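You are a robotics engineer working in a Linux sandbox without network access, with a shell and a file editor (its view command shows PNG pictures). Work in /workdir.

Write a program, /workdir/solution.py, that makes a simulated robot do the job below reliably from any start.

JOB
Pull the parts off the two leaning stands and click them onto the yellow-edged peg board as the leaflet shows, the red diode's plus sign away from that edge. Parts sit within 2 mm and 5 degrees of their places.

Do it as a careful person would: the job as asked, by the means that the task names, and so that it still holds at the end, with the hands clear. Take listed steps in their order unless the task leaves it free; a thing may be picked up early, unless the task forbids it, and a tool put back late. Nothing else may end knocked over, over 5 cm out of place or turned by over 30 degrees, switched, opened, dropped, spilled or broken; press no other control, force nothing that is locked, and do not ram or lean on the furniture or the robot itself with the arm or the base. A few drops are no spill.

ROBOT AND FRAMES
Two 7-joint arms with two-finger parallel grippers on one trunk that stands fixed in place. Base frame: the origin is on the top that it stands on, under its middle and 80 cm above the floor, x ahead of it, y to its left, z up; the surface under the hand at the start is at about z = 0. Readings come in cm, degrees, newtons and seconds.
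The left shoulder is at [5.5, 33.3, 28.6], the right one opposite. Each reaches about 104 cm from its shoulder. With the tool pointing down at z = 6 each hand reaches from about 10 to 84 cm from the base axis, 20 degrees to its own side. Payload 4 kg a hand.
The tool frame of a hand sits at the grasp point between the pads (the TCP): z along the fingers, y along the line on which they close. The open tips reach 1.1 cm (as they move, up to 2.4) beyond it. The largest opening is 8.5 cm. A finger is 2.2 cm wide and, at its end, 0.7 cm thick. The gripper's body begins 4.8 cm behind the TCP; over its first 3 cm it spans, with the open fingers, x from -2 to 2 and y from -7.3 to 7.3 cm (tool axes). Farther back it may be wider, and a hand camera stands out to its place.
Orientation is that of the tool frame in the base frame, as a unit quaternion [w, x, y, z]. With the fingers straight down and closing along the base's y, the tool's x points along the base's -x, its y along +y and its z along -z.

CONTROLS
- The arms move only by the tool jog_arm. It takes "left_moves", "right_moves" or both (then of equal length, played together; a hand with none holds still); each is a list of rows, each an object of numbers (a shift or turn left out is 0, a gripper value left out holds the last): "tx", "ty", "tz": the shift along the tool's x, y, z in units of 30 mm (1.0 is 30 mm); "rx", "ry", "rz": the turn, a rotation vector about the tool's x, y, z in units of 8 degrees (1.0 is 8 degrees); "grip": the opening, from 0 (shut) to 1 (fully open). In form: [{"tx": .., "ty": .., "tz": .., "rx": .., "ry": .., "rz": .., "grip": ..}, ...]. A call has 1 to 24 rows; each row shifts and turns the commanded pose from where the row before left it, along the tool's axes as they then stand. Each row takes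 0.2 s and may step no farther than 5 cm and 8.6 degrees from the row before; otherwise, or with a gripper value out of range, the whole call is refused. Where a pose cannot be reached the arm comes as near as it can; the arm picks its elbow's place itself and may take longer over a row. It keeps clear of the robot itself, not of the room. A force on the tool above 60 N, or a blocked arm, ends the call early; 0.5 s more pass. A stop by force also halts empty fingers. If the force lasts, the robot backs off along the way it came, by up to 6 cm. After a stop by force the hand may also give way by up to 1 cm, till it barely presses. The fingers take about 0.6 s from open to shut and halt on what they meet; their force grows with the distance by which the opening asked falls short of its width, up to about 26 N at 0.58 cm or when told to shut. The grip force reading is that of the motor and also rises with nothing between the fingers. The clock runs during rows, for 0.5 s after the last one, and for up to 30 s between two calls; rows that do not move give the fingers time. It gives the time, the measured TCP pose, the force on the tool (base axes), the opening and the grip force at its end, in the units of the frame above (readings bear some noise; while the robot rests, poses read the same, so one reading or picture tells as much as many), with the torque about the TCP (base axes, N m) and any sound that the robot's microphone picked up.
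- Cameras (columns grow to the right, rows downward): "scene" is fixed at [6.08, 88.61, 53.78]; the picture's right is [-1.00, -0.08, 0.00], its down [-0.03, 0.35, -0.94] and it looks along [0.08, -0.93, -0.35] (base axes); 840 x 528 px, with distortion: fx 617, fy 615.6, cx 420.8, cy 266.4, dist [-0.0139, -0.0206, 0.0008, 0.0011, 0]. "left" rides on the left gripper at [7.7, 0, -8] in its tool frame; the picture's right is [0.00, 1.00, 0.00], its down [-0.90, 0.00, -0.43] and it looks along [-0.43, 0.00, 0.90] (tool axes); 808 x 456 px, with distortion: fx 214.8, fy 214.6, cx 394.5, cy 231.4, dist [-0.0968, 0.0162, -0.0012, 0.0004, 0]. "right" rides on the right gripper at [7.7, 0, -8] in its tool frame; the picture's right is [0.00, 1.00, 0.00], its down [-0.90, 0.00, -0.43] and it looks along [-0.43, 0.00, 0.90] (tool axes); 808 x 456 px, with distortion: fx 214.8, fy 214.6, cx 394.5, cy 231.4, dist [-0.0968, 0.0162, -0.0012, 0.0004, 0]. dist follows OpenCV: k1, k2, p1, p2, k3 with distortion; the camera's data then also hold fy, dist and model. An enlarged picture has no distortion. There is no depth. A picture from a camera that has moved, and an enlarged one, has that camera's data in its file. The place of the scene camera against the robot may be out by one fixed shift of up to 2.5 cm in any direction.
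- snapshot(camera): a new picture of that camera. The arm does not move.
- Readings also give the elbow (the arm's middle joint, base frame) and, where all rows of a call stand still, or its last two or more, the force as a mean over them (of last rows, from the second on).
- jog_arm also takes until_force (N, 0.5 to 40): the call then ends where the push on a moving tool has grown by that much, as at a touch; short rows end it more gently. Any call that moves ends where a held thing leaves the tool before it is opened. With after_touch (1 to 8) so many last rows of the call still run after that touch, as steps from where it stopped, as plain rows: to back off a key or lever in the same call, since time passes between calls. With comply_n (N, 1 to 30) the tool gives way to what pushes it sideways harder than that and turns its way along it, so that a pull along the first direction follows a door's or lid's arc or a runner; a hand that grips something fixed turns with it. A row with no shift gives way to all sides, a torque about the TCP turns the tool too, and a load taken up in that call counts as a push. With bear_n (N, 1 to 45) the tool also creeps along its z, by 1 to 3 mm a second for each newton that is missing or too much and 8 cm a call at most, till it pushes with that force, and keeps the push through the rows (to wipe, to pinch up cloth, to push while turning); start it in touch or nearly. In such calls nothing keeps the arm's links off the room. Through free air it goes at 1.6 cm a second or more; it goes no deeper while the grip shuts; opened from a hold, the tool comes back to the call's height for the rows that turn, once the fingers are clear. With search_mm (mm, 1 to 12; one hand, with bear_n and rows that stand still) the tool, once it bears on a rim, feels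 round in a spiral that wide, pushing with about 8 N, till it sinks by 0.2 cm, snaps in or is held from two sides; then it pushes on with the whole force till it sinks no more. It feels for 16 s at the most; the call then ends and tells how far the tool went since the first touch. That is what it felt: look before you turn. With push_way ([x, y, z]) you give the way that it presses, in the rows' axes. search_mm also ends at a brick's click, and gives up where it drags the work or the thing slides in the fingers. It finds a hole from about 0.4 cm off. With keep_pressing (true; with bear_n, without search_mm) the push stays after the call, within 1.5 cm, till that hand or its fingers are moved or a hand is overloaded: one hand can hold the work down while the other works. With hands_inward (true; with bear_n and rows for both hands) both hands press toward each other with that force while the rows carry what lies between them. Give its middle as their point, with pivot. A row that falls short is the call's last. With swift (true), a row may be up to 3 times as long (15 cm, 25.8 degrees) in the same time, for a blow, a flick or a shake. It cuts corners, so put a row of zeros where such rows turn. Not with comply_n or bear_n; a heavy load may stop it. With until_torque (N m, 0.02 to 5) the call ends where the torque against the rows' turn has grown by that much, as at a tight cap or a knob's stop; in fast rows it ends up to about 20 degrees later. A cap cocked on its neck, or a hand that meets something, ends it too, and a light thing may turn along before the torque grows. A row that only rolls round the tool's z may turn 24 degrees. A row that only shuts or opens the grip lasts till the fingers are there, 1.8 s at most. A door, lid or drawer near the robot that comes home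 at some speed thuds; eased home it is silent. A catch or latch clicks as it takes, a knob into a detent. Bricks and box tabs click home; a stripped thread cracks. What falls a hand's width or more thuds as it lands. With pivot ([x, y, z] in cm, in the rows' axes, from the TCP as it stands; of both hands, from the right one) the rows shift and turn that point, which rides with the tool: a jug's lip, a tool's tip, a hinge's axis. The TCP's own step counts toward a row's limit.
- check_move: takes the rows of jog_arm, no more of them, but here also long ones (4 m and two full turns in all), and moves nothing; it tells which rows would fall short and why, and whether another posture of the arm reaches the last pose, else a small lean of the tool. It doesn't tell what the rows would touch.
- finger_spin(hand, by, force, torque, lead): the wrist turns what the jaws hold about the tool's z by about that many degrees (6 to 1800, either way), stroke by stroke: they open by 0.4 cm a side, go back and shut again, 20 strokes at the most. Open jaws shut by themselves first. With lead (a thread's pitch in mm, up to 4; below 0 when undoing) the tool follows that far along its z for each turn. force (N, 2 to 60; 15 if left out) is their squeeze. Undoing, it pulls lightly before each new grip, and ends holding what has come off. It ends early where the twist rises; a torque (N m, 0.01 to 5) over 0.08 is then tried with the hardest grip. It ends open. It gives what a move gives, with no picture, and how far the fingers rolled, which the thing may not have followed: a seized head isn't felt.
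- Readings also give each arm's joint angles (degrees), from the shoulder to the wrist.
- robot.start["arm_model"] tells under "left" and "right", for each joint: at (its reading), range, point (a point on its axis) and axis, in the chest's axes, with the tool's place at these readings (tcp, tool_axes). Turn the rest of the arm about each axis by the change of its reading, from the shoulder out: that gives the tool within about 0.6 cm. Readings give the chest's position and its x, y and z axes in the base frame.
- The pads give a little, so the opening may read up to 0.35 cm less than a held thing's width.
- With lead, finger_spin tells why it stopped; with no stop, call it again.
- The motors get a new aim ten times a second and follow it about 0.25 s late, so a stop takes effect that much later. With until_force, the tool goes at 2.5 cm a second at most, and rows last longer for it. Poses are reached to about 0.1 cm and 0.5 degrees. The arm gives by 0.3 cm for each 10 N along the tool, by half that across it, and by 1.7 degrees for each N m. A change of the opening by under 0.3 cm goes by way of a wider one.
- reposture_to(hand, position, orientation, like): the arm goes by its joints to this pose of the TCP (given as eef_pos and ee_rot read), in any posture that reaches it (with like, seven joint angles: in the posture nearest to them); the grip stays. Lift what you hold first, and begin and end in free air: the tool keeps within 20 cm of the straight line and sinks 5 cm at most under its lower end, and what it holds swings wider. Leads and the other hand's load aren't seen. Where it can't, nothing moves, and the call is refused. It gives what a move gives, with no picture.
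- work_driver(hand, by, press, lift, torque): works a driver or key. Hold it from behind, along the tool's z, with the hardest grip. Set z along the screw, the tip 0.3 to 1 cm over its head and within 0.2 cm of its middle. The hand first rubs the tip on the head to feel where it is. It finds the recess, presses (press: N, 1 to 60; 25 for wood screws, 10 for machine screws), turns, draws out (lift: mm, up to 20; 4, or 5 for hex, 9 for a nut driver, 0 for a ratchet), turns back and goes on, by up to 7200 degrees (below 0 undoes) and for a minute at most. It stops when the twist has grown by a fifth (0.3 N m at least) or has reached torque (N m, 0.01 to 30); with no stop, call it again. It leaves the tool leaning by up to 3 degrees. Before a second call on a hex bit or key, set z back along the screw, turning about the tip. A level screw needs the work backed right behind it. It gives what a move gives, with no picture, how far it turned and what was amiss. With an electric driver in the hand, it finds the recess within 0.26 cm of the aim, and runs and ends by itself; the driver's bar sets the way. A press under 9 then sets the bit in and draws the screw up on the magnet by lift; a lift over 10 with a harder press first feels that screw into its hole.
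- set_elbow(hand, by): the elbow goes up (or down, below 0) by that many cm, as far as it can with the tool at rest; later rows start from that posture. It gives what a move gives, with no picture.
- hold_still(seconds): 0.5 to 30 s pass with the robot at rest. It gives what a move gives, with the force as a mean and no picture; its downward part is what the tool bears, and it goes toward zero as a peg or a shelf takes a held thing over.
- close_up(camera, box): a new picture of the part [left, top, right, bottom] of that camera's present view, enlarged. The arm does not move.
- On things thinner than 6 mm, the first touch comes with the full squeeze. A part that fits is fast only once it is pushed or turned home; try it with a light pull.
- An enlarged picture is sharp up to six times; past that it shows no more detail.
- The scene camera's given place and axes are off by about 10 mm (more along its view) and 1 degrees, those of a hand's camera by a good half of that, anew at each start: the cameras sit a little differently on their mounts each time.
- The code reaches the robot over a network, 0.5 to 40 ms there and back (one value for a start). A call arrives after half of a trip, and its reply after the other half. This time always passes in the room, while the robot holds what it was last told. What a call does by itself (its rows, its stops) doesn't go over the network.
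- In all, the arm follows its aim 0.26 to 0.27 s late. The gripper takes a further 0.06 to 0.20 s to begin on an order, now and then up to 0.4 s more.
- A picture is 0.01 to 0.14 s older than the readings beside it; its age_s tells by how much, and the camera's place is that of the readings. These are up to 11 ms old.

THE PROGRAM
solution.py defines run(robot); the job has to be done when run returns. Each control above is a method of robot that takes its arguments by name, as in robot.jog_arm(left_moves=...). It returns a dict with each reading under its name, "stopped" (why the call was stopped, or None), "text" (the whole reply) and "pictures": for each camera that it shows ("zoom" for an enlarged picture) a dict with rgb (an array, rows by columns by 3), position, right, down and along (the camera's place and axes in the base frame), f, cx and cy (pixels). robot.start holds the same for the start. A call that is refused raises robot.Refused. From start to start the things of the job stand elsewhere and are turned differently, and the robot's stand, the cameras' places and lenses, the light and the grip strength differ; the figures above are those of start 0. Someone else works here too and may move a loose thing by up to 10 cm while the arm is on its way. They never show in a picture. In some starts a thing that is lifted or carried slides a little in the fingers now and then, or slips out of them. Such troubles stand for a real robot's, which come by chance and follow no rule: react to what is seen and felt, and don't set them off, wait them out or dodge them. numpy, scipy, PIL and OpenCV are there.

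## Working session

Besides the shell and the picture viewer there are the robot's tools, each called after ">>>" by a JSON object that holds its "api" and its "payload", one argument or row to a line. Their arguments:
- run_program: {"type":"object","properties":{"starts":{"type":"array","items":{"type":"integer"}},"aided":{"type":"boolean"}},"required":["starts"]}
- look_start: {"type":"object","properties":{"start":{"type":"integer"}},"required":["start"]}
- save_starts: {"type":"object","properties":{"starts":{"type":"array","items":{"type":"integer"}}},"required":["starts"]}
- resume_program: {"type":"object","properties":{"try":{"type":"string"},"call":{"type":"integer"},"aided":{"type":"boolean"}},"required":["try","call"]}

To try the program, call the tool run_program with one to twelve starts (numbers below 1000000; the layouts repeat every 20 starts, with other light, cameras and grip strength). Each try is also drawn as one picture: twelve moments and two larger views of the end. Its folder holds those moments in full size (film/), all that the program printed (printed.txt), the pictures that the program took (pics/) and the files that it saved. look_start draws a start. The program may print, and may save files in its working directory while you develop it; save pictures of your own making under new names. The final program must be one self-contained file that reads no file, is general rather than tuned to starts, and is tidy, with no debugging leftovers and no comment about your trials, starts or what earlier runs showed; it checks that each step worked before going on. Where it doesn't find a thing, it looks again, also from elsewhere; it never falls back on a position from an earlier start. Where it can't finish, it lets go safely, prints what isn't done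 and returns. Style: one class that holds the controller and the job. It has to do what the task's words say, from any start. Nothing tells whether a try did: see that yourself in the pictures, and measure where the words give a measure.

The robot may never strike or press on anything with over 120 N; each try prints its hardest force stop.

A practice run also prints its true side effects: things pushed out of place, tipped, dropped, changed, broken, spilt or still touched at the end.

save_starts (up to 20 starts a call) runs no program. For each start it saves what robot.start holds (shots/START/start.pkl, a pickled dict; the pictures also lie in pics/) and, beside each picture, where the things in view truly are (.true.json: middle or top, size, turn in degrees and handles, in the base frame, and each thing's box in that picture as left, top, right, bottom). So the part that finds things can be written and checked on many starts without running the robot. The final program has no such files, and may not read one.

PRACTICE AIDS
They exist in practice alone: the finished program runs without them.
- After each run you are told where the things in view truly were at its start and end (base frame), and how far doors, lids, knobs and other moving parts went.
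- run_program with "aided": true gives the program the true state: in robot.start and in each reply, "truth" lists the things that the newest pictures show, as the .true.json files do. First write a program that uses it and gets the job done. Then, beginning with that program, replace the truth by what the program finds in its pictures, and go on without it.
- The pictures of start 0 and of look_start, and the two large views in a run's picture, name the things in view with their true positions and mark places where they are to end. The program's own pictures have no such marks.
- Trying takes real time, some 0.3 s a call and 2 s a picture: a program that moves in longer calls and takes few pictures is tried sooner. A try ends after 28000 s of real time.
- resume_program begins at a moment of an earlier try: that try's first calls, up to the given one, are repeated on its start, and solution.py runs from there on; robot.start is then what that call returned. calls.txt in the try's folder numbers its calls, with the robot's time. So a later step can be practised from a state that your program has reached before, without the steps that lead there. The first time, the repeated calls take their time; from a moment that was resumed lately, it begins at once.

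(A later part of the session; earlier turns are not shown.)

```bash
cd /workdir; ls; wc -l src/*; cat build.sh; cat ev.sh; cat e6.py
```

```text
base.py
build.sh
cal0.py
cal1.py
cases.py
cs
dev.py
devlib.py
e1.py
e2.py
e3.py
e4.py
e5.py
e6.py
ev.sh
f0.txt
f1.txt
feas.py
feas2.py
geo.pkl
geo1.py
geo2.py
kin.py
lg.sh
mont.py
off.py
pics
runs
shots
slim.py
solution.py
src
src_bak1
st1_0.pkl
st1_1.pkl
start0
t1.py
t10.py
t11.py
t12.py
t13.py
t14.py
t15.py
t16.py
t2.py
t3.py
t4.py
t5.py
t6.py
t7.py
t8.py
t9.py
truth.py
util.py
v
  522 src/a_geo.py
  137 src/b_arm.py
  775 src/c_class.py
   68 src/x_dev.py
 1502 total
#!/bin/bash
# build.sh [main-expression | file.py]
cd /workdir
cat src/[a-w]_*.py src/x_dev.py > solution.py
if [ -f "$1" ]; then cat "$1" >> solution.py; else echo "def MAIN(d): ${1:-d.build()}" >> solution.py; fi
python -c "import ast;ast.parse(open('/workdir/solution.py').read())"
#!/bin/bash
# ev.sh RUN [pattern]: compact event list
grep -E "${2:-TROUBLE|SEARCH|FOUND|DROP|searched|tapped|end:|Error|no side|plan flip}" /workdir/runs/$1/log.txt | sed -E 's/(\.[0-9]{2})[0-9]+/\1/g; s/np.float64//; s/ +/ /g; s/\[ /[/g; s/array//; s/^\[([0-9]+) [0-9]+ (.)\]/\1\2/; s/SEARCH ([a-z ]+) \[[^]]*\]/SEARCH \1/' | cut -c1-${3:-130} | awk '{k=$0; sub(/^[^ ]+ /,"",k); if (c[k]++<2) print}'
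class Flip(Dev):
    def do_step(s,step):
        i=CIRCUIT.index(step);name=step[0]
        try:
            if i in (5,6,9,12): s.side(step)
            elif i in (0,1,2,4,8,11): s.flip(step)
        except (RuntimeError,s.robot.Refused) as e:
            s.note('PRELUDE TROUBLE',e)
            if s.held is not None: s.held.kind=KINDS[name] if s.hand==s.first else s.held.kind
            s.attempt(s.recover)
        super().do_step(step)
    def flip(s,step):
        s.failures=Counter()
        _,part,hand,g=s.picks(step[0],s.solids(None))[0];s.first=hand
        s.pick(part,hand,g);part.kind=FACES[part.name][1]
        s.hand_over()
        solids=s.solids(part);sites=s.sites(part.kind,solids)@shift(0,0,-part.kind.bump[0][2]+.4)
        c=s.grasp_costs(s.hand,s.grasp,sites,4,solids)+np.random.default_rng(s.robot.n).uniform(0,15,len(sites))
        s.put_down(sites[c.argmin()]);s.approach(s.aims[s.hand],4);part.lost=True;s.note('DROP flipped',part.name,pose_of(part))
    def side(s,step):
        s.failures=Counter()
        for _,part,hand,g in s.picks(step[0],s.solids(None)):
            if g.lengthwise and abs(g.tilt)>30:
                solids=s.solids(part);sites=s.sites(part.kind,solids);sites=sites[sites[:,2,3]==0]
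                sites=np.concatenate([sites@shift(0,0,1.25)@turn('x',a) for a in(88,-88)])
                c=s.grasp_costs(hand,g,sites,0,solids)+np.random.default_rng(s.robot.n).uniform(0,15,len(sites))
                if np.isfinite(c.min()): break
        else: return s.note('no side')
        s.first=hand;s.pick(part,hand,g);site=sites[c.argmin()]
        up=lambda h:shift(0,0,h)@site@np.linalg.inv(s.grip)
        s.approach(up(1),3);s.close_in(up(1));s.creep(up(-.6),.15,3);s.release(s.table,site);s.approach(s.aims[s.hand],4);part.lost=True;s.note('DROP side',part.name,site)
def MAIN(d):
    d.__class__=Flip
    d.build()
```

```bash
cd /workdir; cat src/a_geo.py
```

```text
"""Builds the leaflet's press-stud circuit on the yellow-edged peg board.

Lengths are in cm and poses are 4 x 4 matrices.  A peg plate (the board or a
stand) has its origin amid its pegs, level with the rims of its octagonal holes;
x counts the columns and y the rows.  The board's yellow edge runs before row 0.
A part has its origin amid its underside and x along its length.
"""
from collections import Counter
from itertools import chain, islice, product
from types import SimpleNamespace as Record

import cv2
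import numpy as np
from scipy.ndimage import gaussian_filter1d
from scipy.spatial.transform import Rotation

PITCH = 2.8  # from peg to peg
THICK = 0.65  # a part's body, and so one level of the circuit
SEAT, PEG_TOP = 0.11, 0.36  # a plate's top and its pegs', over the rims of its holes
BOARD_HEIGHT, BOARD_HOLES = 1.08, (6, 6)
YELLOW_EDGE = 10.55  # from the board's origin
STAND_HEIGHT, STAND_HOLES, STAND_TILT = 8.6, (4, 7), 38
LEAFLET_TILT = 62

# The leaflet's steps: kind, column, row, level, heading.  The diode's plus sign is at its -x end.
CIRCUIT = [
    ("supply", 0.5, 1, 0, 90), ("fuse", 4, 0, 0, 0), ("sounder", 4, 3, 0, 90),
    ("resistor", 6, 1, 0, 90), ("long link", 3, 6, 0, 0), ("medium link", 6, 5, 0, 90),
    ("medium link", 2, 0, 1, 0), ("long link", 1, 4, 1, 90), ("diode", 6, 3, 1, -90),
    ("medium link", 4, 5, 1, 90), ("medium link", 4, 1, 1, 90),
    ("short link", 5.5, 6, 1, 0), ("short link", 5.5, 0, 1, 0),
]

HANDS = ("left", "right")
UP = np.array([0.0, 0.0, 1.0])
DOWN = np.diag([-1.0, 1.0, -1.0, 1.0])  # the fingers straight down, the camera on the -x side
FULL_OPENING = 8.5
UPPER_ARM, FOREARM, WRIST_TO_TCP = 42.1, 31.4, 31.0
SWIVELS = np.radians([0, -20, 20, -40, 40])  # of the elbow, from its highest place
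TILTS = (0, 12, -12, 24, -24, 36, -36, -42, 46)  # of the hand on a part; above 0 its camera is on the upper side
HANDS_APART = 2.7  # along a part that passes from one to the other
TIP_GAP = 0.18  # from the lowest corner of a finger to the underside of the part that it holds
DEEP_GAP = -0.15  # the same in a surer grip, with which a part cannot be pressed on


# ---------------------------------------------------------------- poses

def unit(v):
    return v / (np.linalg.norm(v, axis=-1, keepdims=True) + 1e-12)


def nudge(v):
    """Poses from shifts and rotation vectors, six numbers each."""
    v = np.array(v, float)
    pose = np.tile(np.eye(4), v.shape[:-1] + (1, 1))
    pose[..., :3, :3] = Rotation.from_rotvec(v[..., 3:]).as_matrix()
    pose[..., :3, 3] = v[..., :3]
    return pose


def shift(x, y, z):
    return nudge([x, y, z, 0, 0, 0])


def turn(axis, degrees):
    return nudge(np.eye(6)[3 + "xyz".index(axis)] * np.radians(degrees))


def offset(a, b):
    """The shift and rotation vector from pose a to pose b, in a's axes."""
    step = np.linalg.inv(a) @ b
    return np.concatenate([step[..., :3, 3], Rotation.from_matrix(step[..., :3, :3]).as_rotvec()], -1)


def kinship(pose, poses):
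    """From 1 for the same pose down to 0 for a much different one."""
    way = offset(pose, poses)
    return np.exp(-(way[:, 3:] ** 2).sum(1) - (way[:, :3] ** 2).sum(1) / 400)


def transform(pose, points):
    return np.asarray(points, float) @ np.swapaxes(pose[..., :3, :3], -1, -2) + pose[..., None, :3, 3]


def line(a, b, step):
    """Poses from just after a up to b, at most a step or 7.5 degrees apart."""
    move = offset(a, b)
    count = int(max(np.linalg.norm(move[:3]) / step, np.linalg.norm(move[3:]) / np.radians(7.5))) + 1
    return a @ nudge(np.arange(1, count + 1)[:, None] / count * move)


def rows_through(start, poses):
    """The rows of jog_arm that lead from a pose through the given ones."""
    steps = offset(np.concatenate([[start], poses[:-1]]), poses) / np.repeat([3, np.radians(8)], 3)
    return [dict(zip(("tx", "ty", "tz", "rx", "ry", "rz"), step)) for step in steps.tolist()]


def level(board):
    """The board's pose as it would be flat on the table."""
    return shift(*board[:2, 3], BOARD_HEIGHT) @ turn("z", np.degrees(np.arctan2(board[1, 0], board[0, 0])))


def grid(xs, ys, z=0.0):
    x, y = np.meshgrid(xs, ys)
    return np.stack([x, y, np.full(x.shape, z)], -1)


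def lattice(columns, rows):
    """A centred lattice of the pegs' pitch."""
    return grid(np.arange(columns) - (columns - 1) / 2, np.arange(rows) - (rows - 1) / 2) * PITCH


# ---------------------------------------------------------------- the parts

def contour(corners, height, foot):
    """Points along a polygon: x, y, z, the normal that leaves the part's face, and the z of the
    edge that shows when this normal points at the camera (nan if then it is hidden)."""
    corners, points = np.array(corners, float), []
    for a, b in zip(corners, np.roll(corners, -1, 0)):
        count = max(1, round(np.linalg.norm(b - a) / 0.25))
        x, y = unit(b - a)
        points += [[*(a + (b - a) * (i + 0.5) / count), height, y, -x, foot] for i in range(count)]
    return np.array(points)


def disc(x, y, radius=0.41, height=THICK + 0.02):
    angles = np.arange(12) * -np.pi / 6
    return contour(np.c_[x + radius * np.cos(angles), y + radius * np.sin(angles)], height, np.nan)


def make_kind(half, tone, edges, bump, holds, label=None, roll=0):
    """How a part looks and is held with one of its faces up.

    half: half length and width; tone: what sets the face off in a picture; bump: what stands out
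    from the body; holds: where along it to grip; label: the middle and half size of a
    printed patch whose like at the other end is blank; roll: how far it is from upright.
    """
    return Record(half=np.array(half), tone=tone, edges=np.concatenate(edges), bump=bump, holds=holds,
                  label=label, roll=roll)


def make_link(count, label):
    """A link upright, upside down and on its side."""
    studs = lattice(count, 1)[0, :, 0]
    end = studs[-1] + 0.68
    side = [(x + dx, y) for x in studs for dx, y in ((-0.8, -0.49), (-0.33, -0.69), (0.33, -0.69), (0.8, -0.49))]
    side = np.array([(-end, -0.3)] + side[1:-1] + [(end, -0.3)])
    edges = [contour(np.r_[side, -side], THICK - 0.04, 0.08)] + [disc(x, 0) for x in studs]
    flank = [contour([(-end, -0.24), (end, -0.24), (end, 0.24), (-end, 0.24)], 1.2, 0.2)]
    bump = ([-end + 0.4, -0.25, 0], [end - 0.4, 0.25, 1.0])
    holds = (0, PITCH, -PITCH) if count > 2 else (HANDS_APART / 2, -HANDS_APART / 2)
    return [make_kind((end, 0.69), "green", edges, bump, holds if count > 2 else (0,), label),
            make_kind((end, 0.69), "green", edges, bump, holds, roll=180),
            make_kind((end, 0.55), "green", flank, bump, holds, roll=90)]


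def make_card(tone, label, width=1.03, studs=((-PITCH, 0), (PITCH, 0)), marks=(),
              bump=([-0.7, -0.7, 0], [0.7, 0.7, 1.3])):
    """A card upright and upside down."""
    inner = width - 0.11
    side = np.array([(-3.7, 0.53 - inner), (-3.16, -inner), (3.16, -inner), (3.7, 0.53 - inner)])
    face = contour(np.r_[side, -side], THICK, THICK)
    face = face[~np.all((face[:, :2] > bump[0][:2]) & (face[:, :2] < np.add(bump[1][:2], 0.3)), axis=1)]
    side = side + np.sign(side) * 0.1
    sockets = [disc(x, y, 0.42, THICK - 0.1) for x in (-PITCH, 0, PITCH) for y in {studs[0][1], -studs[0][1]}]
    back = [contour(np.r_[side, -side], THICK - 0.1, 0.05), *sockets]
    front, holds = [face, *(disc(*stud) for stud in studs), *marks], (0, 2, -2)
    x, y, z = np.abs(bump).max(0)
    return [make_kind((3.8, width), tone, front, bump, holds, label),
            make_kind((3.8, width), "light", back, ([-x, -y, THICK - z], [x, y, THICK]), holds, roll=180)]


# Each is looked for before those that it might pass for.
FACES = {
    "supply": make_card("warm", (-2.8, -1.4, 0.5, 0.5), 2.37, [(-2.8, -1.4), (2.8, -1.4), (-2.8, 1.4)],
                        bump=([-2.2, -0.35, 0], [3.5, 2.3, 2.8])),
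    "fuse": make_card("warm", (-1.5, -0.3, 0.8, 0.4), marks=[disc(0, 0)]),
    "diode": make_card("warm", (0.85, 0, 0.3, 0.3)),
    "sounder": make_card("dark", (-2.05, -0.55, 0.35, 0.2), marks=[disc(0, 0, 0.68, THICK + 0.35)]),
    "resistor": make_card("dark", (-1.75, -0.52, 0.6, 0.18)),
    "long link": make_link(5, (-1.4, 0, 0.6, 0.25)),
    "medium link": make_link(3, (-1.4, 0, 0.6, 0.25)),
    "short link": make_link(2, (0, 0, 0.6, 0.25)),
}
KINDS = {name: faces[0] for name, faces in FACES.items()}


def seats(step):
    """The poses on the board that fulfil a step of the circuit."""
    kind, column, row, level, heading = step
    pose = shift((column - 3) * PITCH, (row - 3) * PITCH, SEAT + level * THICK) @ turn("z", heading)
    return [pose, pose @ turn("z", 180)] if "link" in kind else [pose]


# ---------------------------------------------------------------- pictures

def camera_pose(picture):
    pose = shift(*picture["position"])
    pose[:3, :3] = Rotation.from_matrix(np.c_[picture["right"], picture["down"], picture["along"]]).as_matrix()
    return pose


def make_view(picture, mount):
    """A view of a picture; the mount is how the camera sits against its stated place."""
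    stated = camera_pose(picture)
    return Record(rgb=picture["rgb"], grey=picture["rgb"].mean(2, dtype=np.float32), dist=picture.get("dist", (0, 0)),
                  f=np.array([picture["f"], picture.get("fy", picture["f"])]),
                  centre=np.array([picture["cx"], picture["cy"]]) - 0.5, stated=stated, pose=stated @ mount, tones={})


def project(view, points):
    local = (points - view.pose[:3, 3]) @ view.pose[:3, :3]
    flat = np.clip(local[..., :2] / np.maximum(local[..., 2:], 1e-3), -50, 50)
    r2 = (flat ** 2).sum(-1, keepdims=True)
    return view.f * flat * (1 + view.dist[0] * r2 + view.dist[1] * r2 ** 2) + view.centre


def sample(view, image, points):
    """The image's values where the view shows a two-dimensional array of points; nan outside."""
    pixels = project(view, points).astype(np.float32)
    return cv2.remap(image, pixels[..., 0], pixels[..., 1], cv2.INTER_LINEAR, borderValue=(np.nan,) * 3)


def rectify(view, image, plane, half, scale):
    """The image as it would look from straight over a plane, at scale pixels to the cm."""
    xs, ys = (np.arange(-round(h * scale), round(h * scale) + 1) / scale for h in half)
    return sample(view, image, transform(plane, grid(xs, ys)))


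def toned(view, tone):
    """A channel in which the named colour is high."""
    if tone not in view.tones:
        red, green, blue = cv2.split(view.rgb.astype(np.float32))
        total = red + green + blue + 15
        view.tones.update(light=0.5 * np.log(total), dark=-0.25 * np.log(total),
                          green=np.maximum((green - red) / total, -0.03),
                          warm=(red - blue) / total, yellow=(np.minimum(red, green) - blue) / total)
    return view.tones[tone]


def misfit(pose, marks):
    """How far the rays to marks pass from their points on a body at a pose in the camera's axes."""
    local = np.linalg.inv(pose)
    eye, rays = local[:3, 3], marks[:, 5:] @ local[:3, :3].T
    hits = eye + rays * ((marks[:, 2] - eye[2]) / rays[:, 2])[:, None]
    return ((hits - marks[:, :3])[:, :2] * marks[:, 3:5]).sum(1)


def sightings(view, pose, points, normals, seen):
    """Marks for misfit: points of a body, the directions that count, and the rays to where they showed."""
    return np.c_[points, normals, transform(np.linalg.inv(view.pose) @ pose, seen)]


def solve(misses, v, noise, leeway):
    """The values that bring the misses to zero, outliers aside, each held to zero by its leeway."""
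    for _ in range(8):
        miss = misses(v)
        slopes = np.array([(misses(v + step) - miss) / 1e-5 for step in np.eye(len(v)) * 1e-5])
        weighted = slopes / (noise ** 2 + miss ** 2)
        v = v - np.linalg.solve(weighted @ slopes.T + np.diag(leeway ** -2), weighted @ miss + v / leeway ** 2)
    return v


def adjust(sights, expected, pose, noise, leeway, swell=1e-4):
    """The pose that best explains the marks of views, and their misses.

    It is held to the expected one by a leeway in cm and degrees; blur may move all edges outward by about swell.
    """
    def misses(v):
        moved = expected @ nudge(v[:6])
        return np.concatenate([misfit(np.linalg.inv(view.pose) @ moved, marks) for view, marks in sights]) - v[6]

    v = solve(misses, np.r_[offset(expected, pose), 0], noise, np.r_[leeway[:3], np.radians(leeway[3:]), swell])
    return expected @ nudge(v[:6]), np.abs(misses(v))


def find_holes(view, pose, holes, radius):
    """Which of the holes of a plate show within a radius of their places, and where in its plane."""
    scale, size, half = 20, 26, np.abs(holes).max(0)[:2].round() + 4
    x, y, _ = np.abs(np.moveaxis(grid(*[np.arange(-size, size + 1) / scale] * 2), -1, 0))
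    rim = np.exp(-((np.maximum(np.maximum(x, y), (x + y) / 2 ** 0.5) - 0.97) / 0.07) ** 2)
    top = np.nan_to_num(rectify(view, view.grey, pose, half, scale))
    lines = np.minimum(cv2.morphologyEx(top, cv2.MORPH_TOPHAT, np.ones((5, 5))), 60)
    match = cv2.matchTemplate(lines, rim.astype(np.float32), cv2.TM_CCOEFF_NORMED)
    reach, found, seen = round(radius * scale), [], []
    for index, hole in enumerate(holes):
        left, upper = np.round((hole[:2] + half) * scale).astype(int) - size - reach
        window = match[upper:upper + 2 * reach + 1, left:left + 2 * reach + 1]
        _, score, _, (u, v) = cv2.minMaxLoc(window)
        if score > 0.38 and 0 < min(u, v) and max(u, v) < 2 * reach:
            fine = [summit(*window[v, u - 1:u + 2]), summit(*window[v - 1:v + 2, u])]
            found.append(index)
            seen.append([*((np.array([left + u, upper + v]) + size + fine) / scale - half), 0])
    return found, np.array(seen)


def summit(before, middle, after):
    """The place of a parabola's top, from three samples a unit apart."""
    return np.clip((after - before) / (2 * (2 * middle - before - after) + 1e-9), -0.5, 0.5)


def fit_plate(view, expected, shape, radius, leeway):
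    """A plate's pose from its holes and the marks that agree with it, or None."""
    pose, holes = expected, lattice(*shape).reshape(-1, 3)
    for reach in (radius, max(0.3, radius / 2), 0.2):
        found, seen = find_holes(view, pose, holes, reach)
        if len(found) < 4:
            return None
        marks = np.concatenate([sightings(view, pose, holes[found], [axis] * len(found), seen) for axis in np.eye(2)])
        pose, misses = adjust([(view, marks)], expected, pose, reach / 10, leeway)
    good = misses.reshape(2, -1).max(0) < 0.06
    return Record(pose=pose, count=good.sum(), marks=marks[np.tile(good, 2)]) if good.sum() >= 4 else None


def recentre(view, pose, shape):
    """A plate's pose moved by whole pegs, if that takes in clearly more of the holes in view."""
    wide = lattice(shape[0] + 6, shape[1] + 6)
    present = np.zeros(wide.shape[:2])
    present.flat[find_holes(view, pose, wide.reshape(-1, 3), 0.2)[0]] = 1
    counts = np.lib.stride_tricks.sliding_window_view(present, shape[::-1]).sum((2, 3))
    counts[3, 3] += 1.5
    row, column = np.unravel_index(counts.argmax(), counts.shape)
    return pose @ shift((column - 3) * PITCH, (row - 3) * PITCH, 0)


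def find_plate(view, guess, shape):
    """A plate's fit from a rough guess, if most of it shows."""
    loose = (2, 2, 2, 3, 3, 10)
    fit = fit_plate(view, guess, shape, 1.3, loose)
    fit = fit and fit_plate(view, recentre(view, fit.pose, shape), shape, 0.4, loose)
    return fit if fit and fit.count >= 0.33 * np.prod(shape) else None


def fit_mount(seen, board):
    """The camera's mount and the board's pose that explain the marks of several views, and the worst view's miss."""
    flat = level(board)
    leeway = np.array([1, 1, 1, 0.02, 0.02, 0.02, 5, 5, 0.2, 0.01, 0.01, 0.3])

    def misses(v):
        return [misfit(np.linalg.inv(stated @ nudge(v[:6])) @ flat @ nudge(v[6:]), marks) for _, stated, marks in seen]

    v = solve(lambda v: np.concatenate(misses(v)), np.zeros(12), 0.15, leeway)
    return nudge(v[:6]), flat @ nudge(v[6:]), max(np.sqrt(np.mean(miss ** 2)) for miss in misses(v))


def board_guesses(view):
    """The poses that the board may have on either side of each long yellow strip in view."""
    scale, half, guesses = 5, np.array([50, 60]), []
    plane = shift(*view.pose[:2, 3], BOARD_HEIGHT)
    yellow = np.nan_to_num(rectify(view, toned(view, "yellow"), plane, half, scale)) > 0.16
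    for outline in cv2.findContours(yellow.astype(np.uint8), cv2.RETR_EXTERNAL, cv2.CHAIN_APPROX_NONE)[0]:
        middle, size, angle = cv2.minAreaRect(outline)
        if 13 < max(size) / scale < 24 and min(size) / scale < 3:
            strip = plane @ shift(*(np.array(middle) / scale - half), 0) @ turn("z", angle + 90 * (size[1] > size[0]))
            guesses += [strip @ turn("z", side) @ shift(0, YELLOW_EDGE, 0) for side in (0, 180)]
    return sorted(guesses, key=lambda pose: -pose[0, 3])


def has_yellow_edge(view, board):
    """Whether yellow shows along the board's front, and not along its back."""
    band = grid(np.arange(-8, 8.1, 0.5), np.arange(-0.6, 0.61, 0.1) - YELLOW_EDGE, SEAT)
    front, back = ((np.nan_to_num(sample(view, toned(view, "yellow"), transform(pose, band))) > 0.16).any(0).mean()
                   for pose in (board, board @ turn("z", 180)))
    return front > back + 0.25


def stand_guesses(view, around, leaflet):
    """Poses before the leaflet at which dark holes and light bars alternate as on a stand, likeliest first."""
    scale, half, border = 3, 24, 12
    shade = cv2.GaussianBlur(toned(view, "dark"), (0, 0), 0.8)
    points = grid(lattice(4, 1)[0, :, 0], lattice(1, 15)[:, 0, 1] / 2)
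    slope = shift(0, 0, STAND_HEIGHT) @ turn("x", STAND_TILT)
    layers = [rectify(view, shade, shift(*around[:2], z), [half + border] * 2, scale)
              for z in transform(slope, points[:, 0])[:, 2]]
    headings, side, scores = np.arange(-120, -59, 3), 2 * half * scale + 1, []
    for heading in headings:
        places = np.round((transform(turn("z", heading) @ slope, points)[..., :2] + border) * scale).astype(int)
        dark = np.array([[layer[v:v + side, u:u + side] for u, v in row] for layer, row in zip(layers, places)])
        contrast = dark[1::2] - np.maximum(dark[:-1:2], dark[2::2])
        scores.append(np.nan_to_num(np.clip(contrast, -0.02, 0.08)).mean((0, 1)))
    ground = grid(*(np.linspace(middle - half, middle + half, side) for middle in around[:2]))
    best = np.where(transform(np.linalg.inv(leaflet), ground)[..., 2] > 3, np.max(scores, 0), -1)
    for _ in range(2):
        u, v = cv2.minMaxLoc(best)[3]
        yield shift(*ground[v, u]) @ turn("z", headings[np.argmax([score[v, u] for score in scores])]) @ slope
        best[np.linalg.norm(ground - ground[v, u], axis=2) < 12] = -1


def find_leaflet(views, board):
    """The leaning plane behind the board on which the views agree best."""
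    images = [cv2.GaussianBlur(view.grey, (0, 0), 1) - cv2.GaussianBlur(view.grey, (0, 0), 4) for view in views]
    sheet = grid(np.arange(-22, 22, 0.4), np.arange(0, 22, 0.4))

    def agreement(plane):
        prints = np.nan_to_num([np.tanh(sample(view, image, transform(plane, sheet)) / 15)
                                for view, image in zip(views, images)])
        return (prints.sum(0) ** 2).sum() - (prints ** 2).sum()

    return max((shift(board[0, 3] + distance, board[1, 3], 0) @ turn("z", heading) @ turn("x", LEAFLET_TILT)
                for distance in np.arange(11, 36, 0.5) for heading in np.arange(-111, -68, 3)), key=agreement)


def visible_edges(view, kind, pose):
    """The points and normals of a part's edges as they show from the camera."""
    edges = kind.edges.copy()
    eye = (np.linalg.inv(pose) @ view.pose)[:3, 3]
    facing = (unit(eye - edges[:, :3])[:, :2] * edges[:, 3:5]).sum(1)
    edges[:, 2] = np.where(facing > 0.3 * np.isnan(edges[:, 5]), edges[:, 5], edges[:, 2])
    edges = edges[~np.isnan(edges[:, 2])]
    return edges[:, :3], np.c_[edges[:, 3:5], np.zeros(len(edges))]


def colour_ends(inner, outer):
    """How clearly a colour ends between an inner sample and outer ones, from 0 to 1; a third where they are unseen."""
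    return np.nan_to_num(np.clip((inner - np.min(outer, 0)) / 0.08, 0, 1), nan=1 / 3)


def likeness(view, kind, poses, reach):
    """For each of many poses, the share of a part's edges at which its colour ends within reach."""
    image, (points, normals) = toned(view, kind.tone), visible_edges(view, kind, poses[len(poses) // 2])
    inner, *outer = (sample(view, image, transform(poses, points + normals * depth))
                     for depth in (-reach, *np.arange(0.05 - reach, reach + 0.06, 0.08)[1:]))
    return colour_ends(inner, outer).mean(1)


def edge_marks(view, kind, pose, reach):
    """Marks of the edges that show within reach of a part's, and how many were to be expected."""
    points, normals = visible_edges(view, kind, pose)
    depths = np.arange(-reach - 0.06, reach + 0.061, 0.015)
    profiles = sample(view, toned(view, kind.tone),
                      transform(pose, points[:, None] + normals[:, None] * depths[:, None]))
    shown = ~np.isnan(profiles).any(1)
    drops = -gaussian_filter1d(np.nan_to_num(profiles), 1.5, order=1, mode="nearest")
    at = (drops * np.exp(-0.7 * (depths / reach) ** 2))[:, 1:-1].argmax(1) + 1
    around = [drops[np.arange(len(at)), at + i] for i in (-1, 0, 1)]
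    seen = points + normals * (depths[at] + 0.015 * summit(*around))[:, None]
    marks = sightings(view, pose, points, normals[:, :2], seen)
    return marks[shown & (around[1] > 0.005)], max(shown.sum(), 0.6 * len(shown))


def fit_part(views, kind, expected, leeway, pose):
    """A part's pose from its edges and a guess, and the share of the edges in view that agree with it."""
    for reach in (0.3, 0.15, 0.1):
        marks, counts = zip(*(edge_marks(view, kind, pose, reach) for view in views))
        if sum(map(len, marks)) < 15:
            return expected, 0.0
        pose, misses = adjust(list(zip(views, marks)), expected, pose, max(0.04, reach / 4), leeway, 0.04)
    return pose, (misses < 0.05).sum() / sum(counts)


def spot_part(view, kind, expected, leeway):
    """Like fit_part, for a part that may lie up to twice its leeway from the expected pose, within its plane."""
    steps = [np.arange(-int(2 * most / step), int(2 * most / step) + 1) * step
             for most, step in zip(np.take(leeway, (0, 1, 5)), (0.25, 0.25, 4))]
    moves = np.array([(x, y, 0, 0, 0, np.radians(angle)) for x, y, angle in product(*steps)])
    poses = expected @ nudge(moves)
    scores = likeness(view, kind, poses, 0.2) - 0.03 * np.linalg.norm(moves * (1, 1, 0, 0, 0, 3), axis=1)
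    return fit_part([view], kind, expected, leeway, poses[scores.argmax()])


def print_contrast(view, kind, pose):
    """How much the tone varies where a part at a pose would have its label."""
    x, y, length, width = kind.label
    patch = grid(x + np.linspace(-length, length, 25), y + np.linspace(-width, width, 15), THICK)
    return np.nan_to_num(sample(view, toned(view, kind.tone), transform(pose, patch)).std())


def read_heading(views, kind, pose):
    """The pose, or the same turned end for end, as the part's printed label tells."""
    return max((pose, pose @ turn("z", 180)), key=lambda p: sum(print_contrast(view, kind, p) for view in views))


def read_face(views, name, pose):
    """Whether a flat part is upright or upside down, as its print tells, and its pose."""
    upright, underside = FACES[name][:2]
    pose = read_heading(views, upright, pose)
    printed = np.median([print_contrast(view, upright, pose) for view in views]) > 0.025
    return upright if printed else underside, pose


def without(view, parts):
    """The view with parts, given as kinds and poses, blanked out."""
    blank = np.zeros(view.grey.shape, np.uint8)
    for kind, pose in parts:
        corners = transform(pose, list(product(*zip(-kind.half - 0.1, kind.half + 0.1), (0, THICK))))
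        if (transform(np.linalg.inv(view.pose), corners)[:, 2] > 3).all():
            cv2.fillConvexPoly(blank, cv2.convexHull(project(view, corners).round().astype(np.int32)), 1)
    return Record(**{**vars(view), "rgb": np.where(blank[..., None], np.float32("nan"), view.rgb), "tones": {}})


def sweep(view, kind, plane, half):
    """The poses on a square of a plane at which a part's outline fits better than close by."""
    scale, border = 6, 7
    side, image = 2 * half * scale + 1, toned(view, kind.tone)
    ground = grid(*[np.linspace(-half - border, half + border, side + 2 * border * scale)] * 2, THICK)
    top = sample(view, image, transform(plane, ground))
    ends = []
    for angle in np.arange(16) * np.pi / 8:
        inner, *outer = (cv2.warpAffine(top, np.c_[np.eye(2), -depth * scale * np.array([np.cos(angle), np.sin(angle)])],
                                        top.shape) for depth in (-0.22, -0.05, 0.1, 0.25))
        ends.append(colour_ends(inner, outer))
    headings, scores = np.radians(np.arange(0, 360, 4)), []
    for turned in nudge(headings[:, None] * np.r_[0, 0, 0, UP]):
        places = np.round((transform(turned, kind.edges[:, :3])[:, :2] + border) * scale).astype(int)
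        x, y = turned[:2, :2] @ kind.edges[:, 3:5].T
        ways = np.round(np.arctan2(y, x) * 8 / np.pi).astype(int)
        scores.append(sum(ends[way][v:v + side, u:u + side] for way, (u, v) in zip(ways, places)) / len(ways))
    moves = np.zeros((side, side, 6))
    moves[..., :3], moves[..., 5] = grid(*[np.linspace(-half, half, side)] * 2), headings[np.argmax(scores, 0)]
    best = np.max(scores, 0)
    peaks = (best == cv2.dilate(best, np.ones((9, 9)))) & (best > 0.5)
    return plane @ nudge(moves[peaks])


def home_in(views, kind, guess):
    """Like fit_part, from a guess that may be off by a centimetre and tilted."""
    pose, spread, dice = guess, np.array([0.4, 0.4, 0.7, 0.25, 0.2, 0.06]), np.random.default_rng(0)
    for reach in (0.4, 0.3, 0.3, 0.2, 0.2):
        moves = dice.normal(size=(1200, 6)) * spread
        best = moves[sum(likeness(view, kind, pose @ nudge(moves), reach) for view in views).argsort()[-40:]]
        pose, spread = pose @ nudge(best.mean(0)), 1.3 * best.std(0)
    return fit_part(views, kind, pose, (0.3, 0.3, 0.3, 8, 5, 3), pose)
```

```bash
cd /workdir; cat src/b_arm.py; cat src/x_dev.py
```

```text
# ---------------------------------------------------------------- the hand and what it may hit

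def tip_reach(opening):
    """How far the fingertips stand beyond the TCP."""
    return np.sqrt(5.7 ** 2 - (opening / 2 - 0.58) ** 2) - 3.26


def hand_shape(opening):
    """Balls (x, y, z, radius) that outline the hand; those at the fingers' ends are bare points."""
    side, tip, knuckle = opening / 2, tip_reach(opening), 5.4 + 0.12 * opening
    quarter = [(1.1, side + y, tip - z, 0) for z in (0, 0.5, 1, 1.6, 2.3) for y in (0, min(0.7 + 0.8 * z, 1.4))]
    quarter += [(0.4, side + 0.7, tip, 0), (0.5, side + 0.7, tip - 3.4, 0.9), (0.6, side + 2.3, tip - 4.8, 1.2),
                (0.9, (knuckle + side + 2.3) / 2, -4.6, 1.3), (1.1, knuckle, -6.7, 1.25), (1, knuckle - 1.3, -8.2, 1.4)]
    body = [(0, 0, z, 4.3) for z in range(-27, -11, 3)] + [(0, 0, -31, 4.9), (-3.3, 0, -9.5, 2.6), (5, 0, -11.5, 1.6)]
    body += [(x, y * sign, z, 2.6) for x, y, z in ((7.9, 1.2, -9.4), (6, 2.8, -15)) for sign in (-1, 1)]
    return np.concatenate([np.array(quarter) * (x, y, 1, 1) for x in (-1, 1) for y in (-1, 1)] + [body])


def part_shape(kind, pose):
    """Bare points that outline a part at a pose."""
    length, width = kind.half - 0.1
    points = [*grid(np.linspace(-length, length, 9), (-width, width)).reshape(-1, 3), *product(*zip(*kind.bump))]
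    return np.c_[transform(pose, points), np.zeros(len(points))]


def block(pose, low, high, radius=0):
    """A box between two corners, swollen by a radius."""
    return np.linalg.inv(pose @ shift(*np.add(low, high) / 2)), np.subtract(high, low) / 2, radius


def rod(a, b, radius):
    pose, way = shift(*a), np.subtract(b, a)
    pose[:3, :3] = Rotation.align_vectors([way], [UP])[0].as_matrix()
    return block(pose, (0, 0, 0), UP * np.linalg.norm(way), radius)


def gaps(poses, shape, solids):
    """For each pose, the least distance from a shape to the solids."""
    inverses, halves, radii = (np.array(column, np.float32) for column in zip(*solids))
    least = [[]]
    for first in range(0, len(poses), 40):
        points = transform(poses[first:first + 40], shape[:, :3]).astype(np.float32)
        over = [np.abs(points @ inverses[:, i, :3].T + inverses[:, i, 3]) - halves[:, i] for i in range(3)]
        outside = np.sqrt(sum(np.maximum(part, 0) ** 2 for part in over))
        distance = np.where(outside > 0, outside, np.maximum.reduce(over)) - radii
        least.append((distance.min(2) - shape[:, 3]).min(1))
    return np.concatenate(least)


def joint_angles(shoulder, poses, swivel=0.0):
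    """A Gen3 arm's joint angles in degrees for tool poses, with the elbow swivelled from its highest place."""
    wrist = poses[:, :3, 3] - WRIST_TO_TCP * poses[:, :3, 2] - shoulder
    along, span = unit(wrist), np.linalg.norm(wrist, axis=1, keepdims=True)
    high = unit(UP - along * along[:, 2:])
    foot = np.minimum((UPPER_ARM ** 2 - FOREARM ** 2 + span ** 2) / (2 * span), UPPER_ARM - 1e-3)
    out = np.cos(swivel) * high + np.sin(swivel) * np.cross(along, high)
    elbow = foot * along + np.sqrt(UPPER_ARM ** 2 - foot ** 2) * out
    links = [np.broadcast_to(UP, wrist.shape), unit(elbow), unit(wrist - elbow), poses[:, :3, 2]]
    bends = [unit(np.cross(a, b)) for a, b in zip(links, links[1:])]
    bends[0] *= np.sign((bends[0] * bends[1]).sum(1, keepdims=True))
    hinges = [np.array([0, 1, 0]), *bends, -poses[:, :3, 1]]
    mirror = np.sign(shoulder[1]) * np.array([-1, 1, 1, 1])

    def angle(a, b, axis):
        return np.degrees(np.arctan2((np.cross(a, b) * axis).sum(1), (a * b).sum(1)))

    angles = np.zeros((len(poses), 7))
    angles[:, ::2] = np.transpose([angle(*triple) for triple in zip(hinges, hinges[1:], links)]) * mirror
    angles[:, 1::2] = np.transpose([angle(*triple) for triple in zip(links, links[1:], bends)])
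    return angles


def in_reach(shoulder, poses):
    wrist = poses[:, :3, 3] - WRIST_TO_TCP * poses[:, :3, 2] - shoulder
    span = np.linalg.norm(wrist, axis=1)
    bend = np.min([joint_angles(shoulder, poses, swivel)[:, 5] for swivel in SWIVELS], 0)
    return (span > 25.3) & (span < 72.5) & (np.hypot(*wrist.T[:2]) > 14) & (bend < 114)


def strain(shoulder, poses):
    """How awkward poses are: near the stops of the wrist and the elbow, or leaning far."""
    angles = joint_angles(shoulder, poses)
    return (angles[:, 6] / 150) ** 4 + ((angles[:, 3] - 88) / 58) ** 4 + 4 * (1 + poses[:, 2, 2]) ** 2


def swing(shoulder, start, goal, roll):
    """Poses on the straight way to a goal; the wrist's last joint, now at roll, turns evenly within its stops."""
    share = np.linspace(0, 1, 400)[:, None]
    lean = Rotation.align_vectors([goal[:3, 2]], [start[:3, 2]])[0].as_rotvec()
    poses = nudge(share * np.r_[0, 0, 0, lean]) @ start
    poses[:, :3, 3] = start[:3, 3] + share * (goal - start)[:3, 3]
    rolls = np.unwrap([roll, *joint_angles(shoulder, poses)[:, 6]], period=360)[1:, None]
    last = joint_angles(shoulder, goal[None])[0, 6] + np.array([-360, 0, 360])
    last = min(last[np.abs(last) < 184], key=lambda angle: abs(angle - rolls[0]))
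    twist = np.radians(rolls[0] + share * (last - rolls[0]) - rolls) * np.sign(shoulder[1])
    poses = poses @ nudge(twist * np.r_[0, 0, 0, UP])
    steps = np.linalg.norm(offset(poses[:-1], poses[1:]).reshape(-1, 2, 3), axis=2)
    rows = np.cumsum((steps / (3, np.radians(6.6))).max(1))
    poses = poses[1 + np.searchsorted(rows, np.linspace(0, rows[-1], int(rows[-1]) + 2)[1:]).clip(max=len(rows) - 1)]
    return np.concatenate([line(a, b, 4) for a, b in zip([start, *poses], poses)])


def make_grasp(kind, heading, hold, tilt, gap):
    """A way to hold a part: the tool's pose on it, the width between the fingers, and a cost."""
    lengthwise = heading % 180 > 0
    width = 2 * kind.half[0 if lengthwise else 1]
    slope = np.tan(np.radians(abs(tilt))) + 1e-6
    corner = min(1.1, (1 / slope - slope) / 6)  # so that the patch of contact is centred
    side = np.copysign(1, tilt)
    pose = (shift(hold, 0, gap) @ turn("z", heading) @ shift(side * corner, 0, 0) @ turn("y", tilt) @ DOWN
            @ shift(side * 1.1, 0, -tip_reach(width)))
    return Record(pose=pose, width=width, opening=width + 0.8, lengthwise=lengthwise, hold=hold, tilt=tilt, gap=gap,
                  key=(heading, hold, tilt), cost=max(0.5 * tilt, -1.2 * tilt) + 15 * lengthwise + 25 * (hold != 0))


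def grasps(kind):
    ways = [*product((0, 180), kind.holds, TILTS), *product((90, 270), (0,), TILTS)]
    found = [make_grasp(kind, *way, DEEP_GAP if kind.roll == 180 else TIP_GAP) for way in ways]
    return [grasp for grasp in found if grasp.width < FULL_OPENING - 0.7]


LOW_THINGS = block(np.eye(4), (-200, -200, 0), (200, 200, 3.5))  # the board and its parts, wherever they are
TRAVEL_GAP = 1.5
ASIDE = np.array(sorted(product((0, 3, -3, 7, -7, 12, -12), repeat=2), key=np.linalg.norm))
AHEAD = (30, 15, 0)  # where the search for the board begins
MEETING = (38, 0, 40)  # where a part passes from hand to hand
PULL, HOVER = 1.0, 1.9  # how far a part is drawn off its pegs; how high it waits over its seat
REGRIP_COST, LAST_RESORT = 45, 300
SQUEEZE = 0.3
PRESS_FORCE = 12
ATTEMPTS = 30
LOOSE = (0.6, 0.6, 0.15, 0.5, 1.5, 8)  # the leeway of a part that is not on pegs


def pose_of(part):
    return part.plate.pose @ part.place


import pickle, time, traceback, sys, copy
np.set_printoptions(precision=2, suppress=True, linewidth=200)
def six(T):
    return np.r_[T[:3,3],Rotation.from_matrix(T[:3,:3]).as_euler('ZYX',degrees=True)].round(2)
def dv(a,b):
    v=offset(a,b);return np.r_[v[:3],np.degrees(v[3:])].round(2)
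class Spy:
    def __init__(s,robot,log,start=None):
        s.r=robot;s.start=start or robot.start;s.Refused=robot.Refused;s.log=log;s.n=0;s.truth=None;s.low=99;s.t=0;s.spent={}
    def __getattr__(s,name):
        def call(**kw):
            s.n+=1
            t=time.time();r=getattr(s.r,name)(**kw);s.spent[name]=round(s.spent.get(name,0)+time.time()-t,1)
            if 't' in r: s.t=r['t']
            if name=='snapshot': s.truth=r.get('truth')
            extra=[l for l in r['text'].split('\n') if not l.startswith(('left','right','chest','head','t:'))]
            if name=='check_move':
                if 'fall short' in r['text']: s.log('  CHECK',r['text'][:200].replace('\n',' '))
            elif name not in('snapshot','close_up'):
                if name=='reposture_to': s.log('  reposture',np.round(kw['like']).astype(int),np.round(r[kw['hand']+'_joint angles']).astype(int))
                s.low=min(s.low,r['left_elbow'][2],r['right_elbow'][2])
                extra=[(e[:e.index(' (')]+' touch' if 'by as much as was asked' in e else e[:250]) for e in extra if e and 'mean' not in e]
                if extra: s.log('  %s'%name,extra)
            return r
        return call
class Dev(CircuitBuilder):
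    def __init__(s,robot,start=None):
        s.lines=open('log.txt','w');s.views=[];s.saved={}
        super().__init__(Spy(robot,s.note,start));s.t0=time.time();s.state=robot.start
    def note(s,*a):
        print('[%d %.0f %s]'%(s.robot.n,s.robot.t,s.hand[0]),*[six(x) if getattr(x,'shape',0)==(4,4) else x for x in a],file=s.lines,flush=True)
    def keep(s,v):
        f=sys._getframe(2)
        s.views.append(dict({k:x for k,x in vars(v).items() if k not in('grey','tones')},tag=f.f_code.co_name,hand=s.hand,n=s.robot.n,board=s.board.pose,stands=[x.pose for x in s.stands],grip=s.grip,held=s.held and s.held.name,
            camera=s.cameras[s.hand],parts=[(p.name,p.plate.pose@p.place) for p in s.parts if p is not s.held and not p.lost],roll=s.held and s.held.kind.roll,opening=s.openings[s.hand],truth=s.robot.truth));return v
    def snapshot(s): return s.keep(super().snapshot())
    def zoom(s,*a): return s.keep(super().zoom(*a))
    def save(s):
        old=[getattr(x,'views',None) for x in s.stands]
        for x in s.stands: x.views=[]
        s.saved[s.robot.n]=pickle.dumps({k:v for k,v in vars(s).items() if k not in('robot','lines','views','saved','state','t0','L')})
        for x,o in zip(s.stands,old): x.views=o
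    def send(s,*a,**k):
        return super().send(*a,**k)
    def follow(s,goal):
        ok=super().follow(goal)
        s.note('follow',sys._getframe(1).f_code.co_name,goal,ok and np.round(s.state[s.hand+'_joint angles']).astype(int),ok and dv(goal,s.tool())[:3]);return ok
    def true(s,name,pose):
        T=s.robot.snapshot(camera=s.hand).get('truth') or []
        T=[t for t in T if t['name'].startswith(name)]
        if T:
            t=min(T,key=lambda t:np.linalg.norm(t['centre']-pose[:3,3]));return 'true',offset(pose,shift(*t['centre']))[:3],t['yaw'],t['tilt']
    def calibrate(s):
        r=super().calibrate();s.note('mount',dv(np.eye(4),s.mounts[s.hand]),s.board.pose);return r
def run(robot):
    if 'RESUME' in globals():
        L=pickle.load(open('/workdir/runs/%s/log.pkl'%RESUME[0],'rb'))
        d=Dev(robot,L['start'] if 'start' in L else pickle.load(open('/workdir/shots/%s/start.pkl'%RESUME[0].split('start')[1],'rb')))
        if 'saved' in L: vars(d).update(pickle.loads(L['saved'][RESUME[1]]))
        d.L=L;d.robot.n=RESUME[1]
    else: d=Dev(robot)
    try: MAIN(d)
    except BaseException:
        d.note(traceback.format_exc());print(traceback.format_exc()[-400:])
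    d.note('end: real %.0f s, lowest elbow %.0f'%(time.time()-d.t0,d.robot.low),d.robot.spent,'cpu',round(time.process_time()))
    pickle.dump(dict(views=d.views,mounts=d.mounts,board=d.board.pose,stands=[x.pose for x in d.stands],leaflet=d.leaflet,saved=d.saved,start=dict(d.robot.start)),open('log.pkl','wb'))
```

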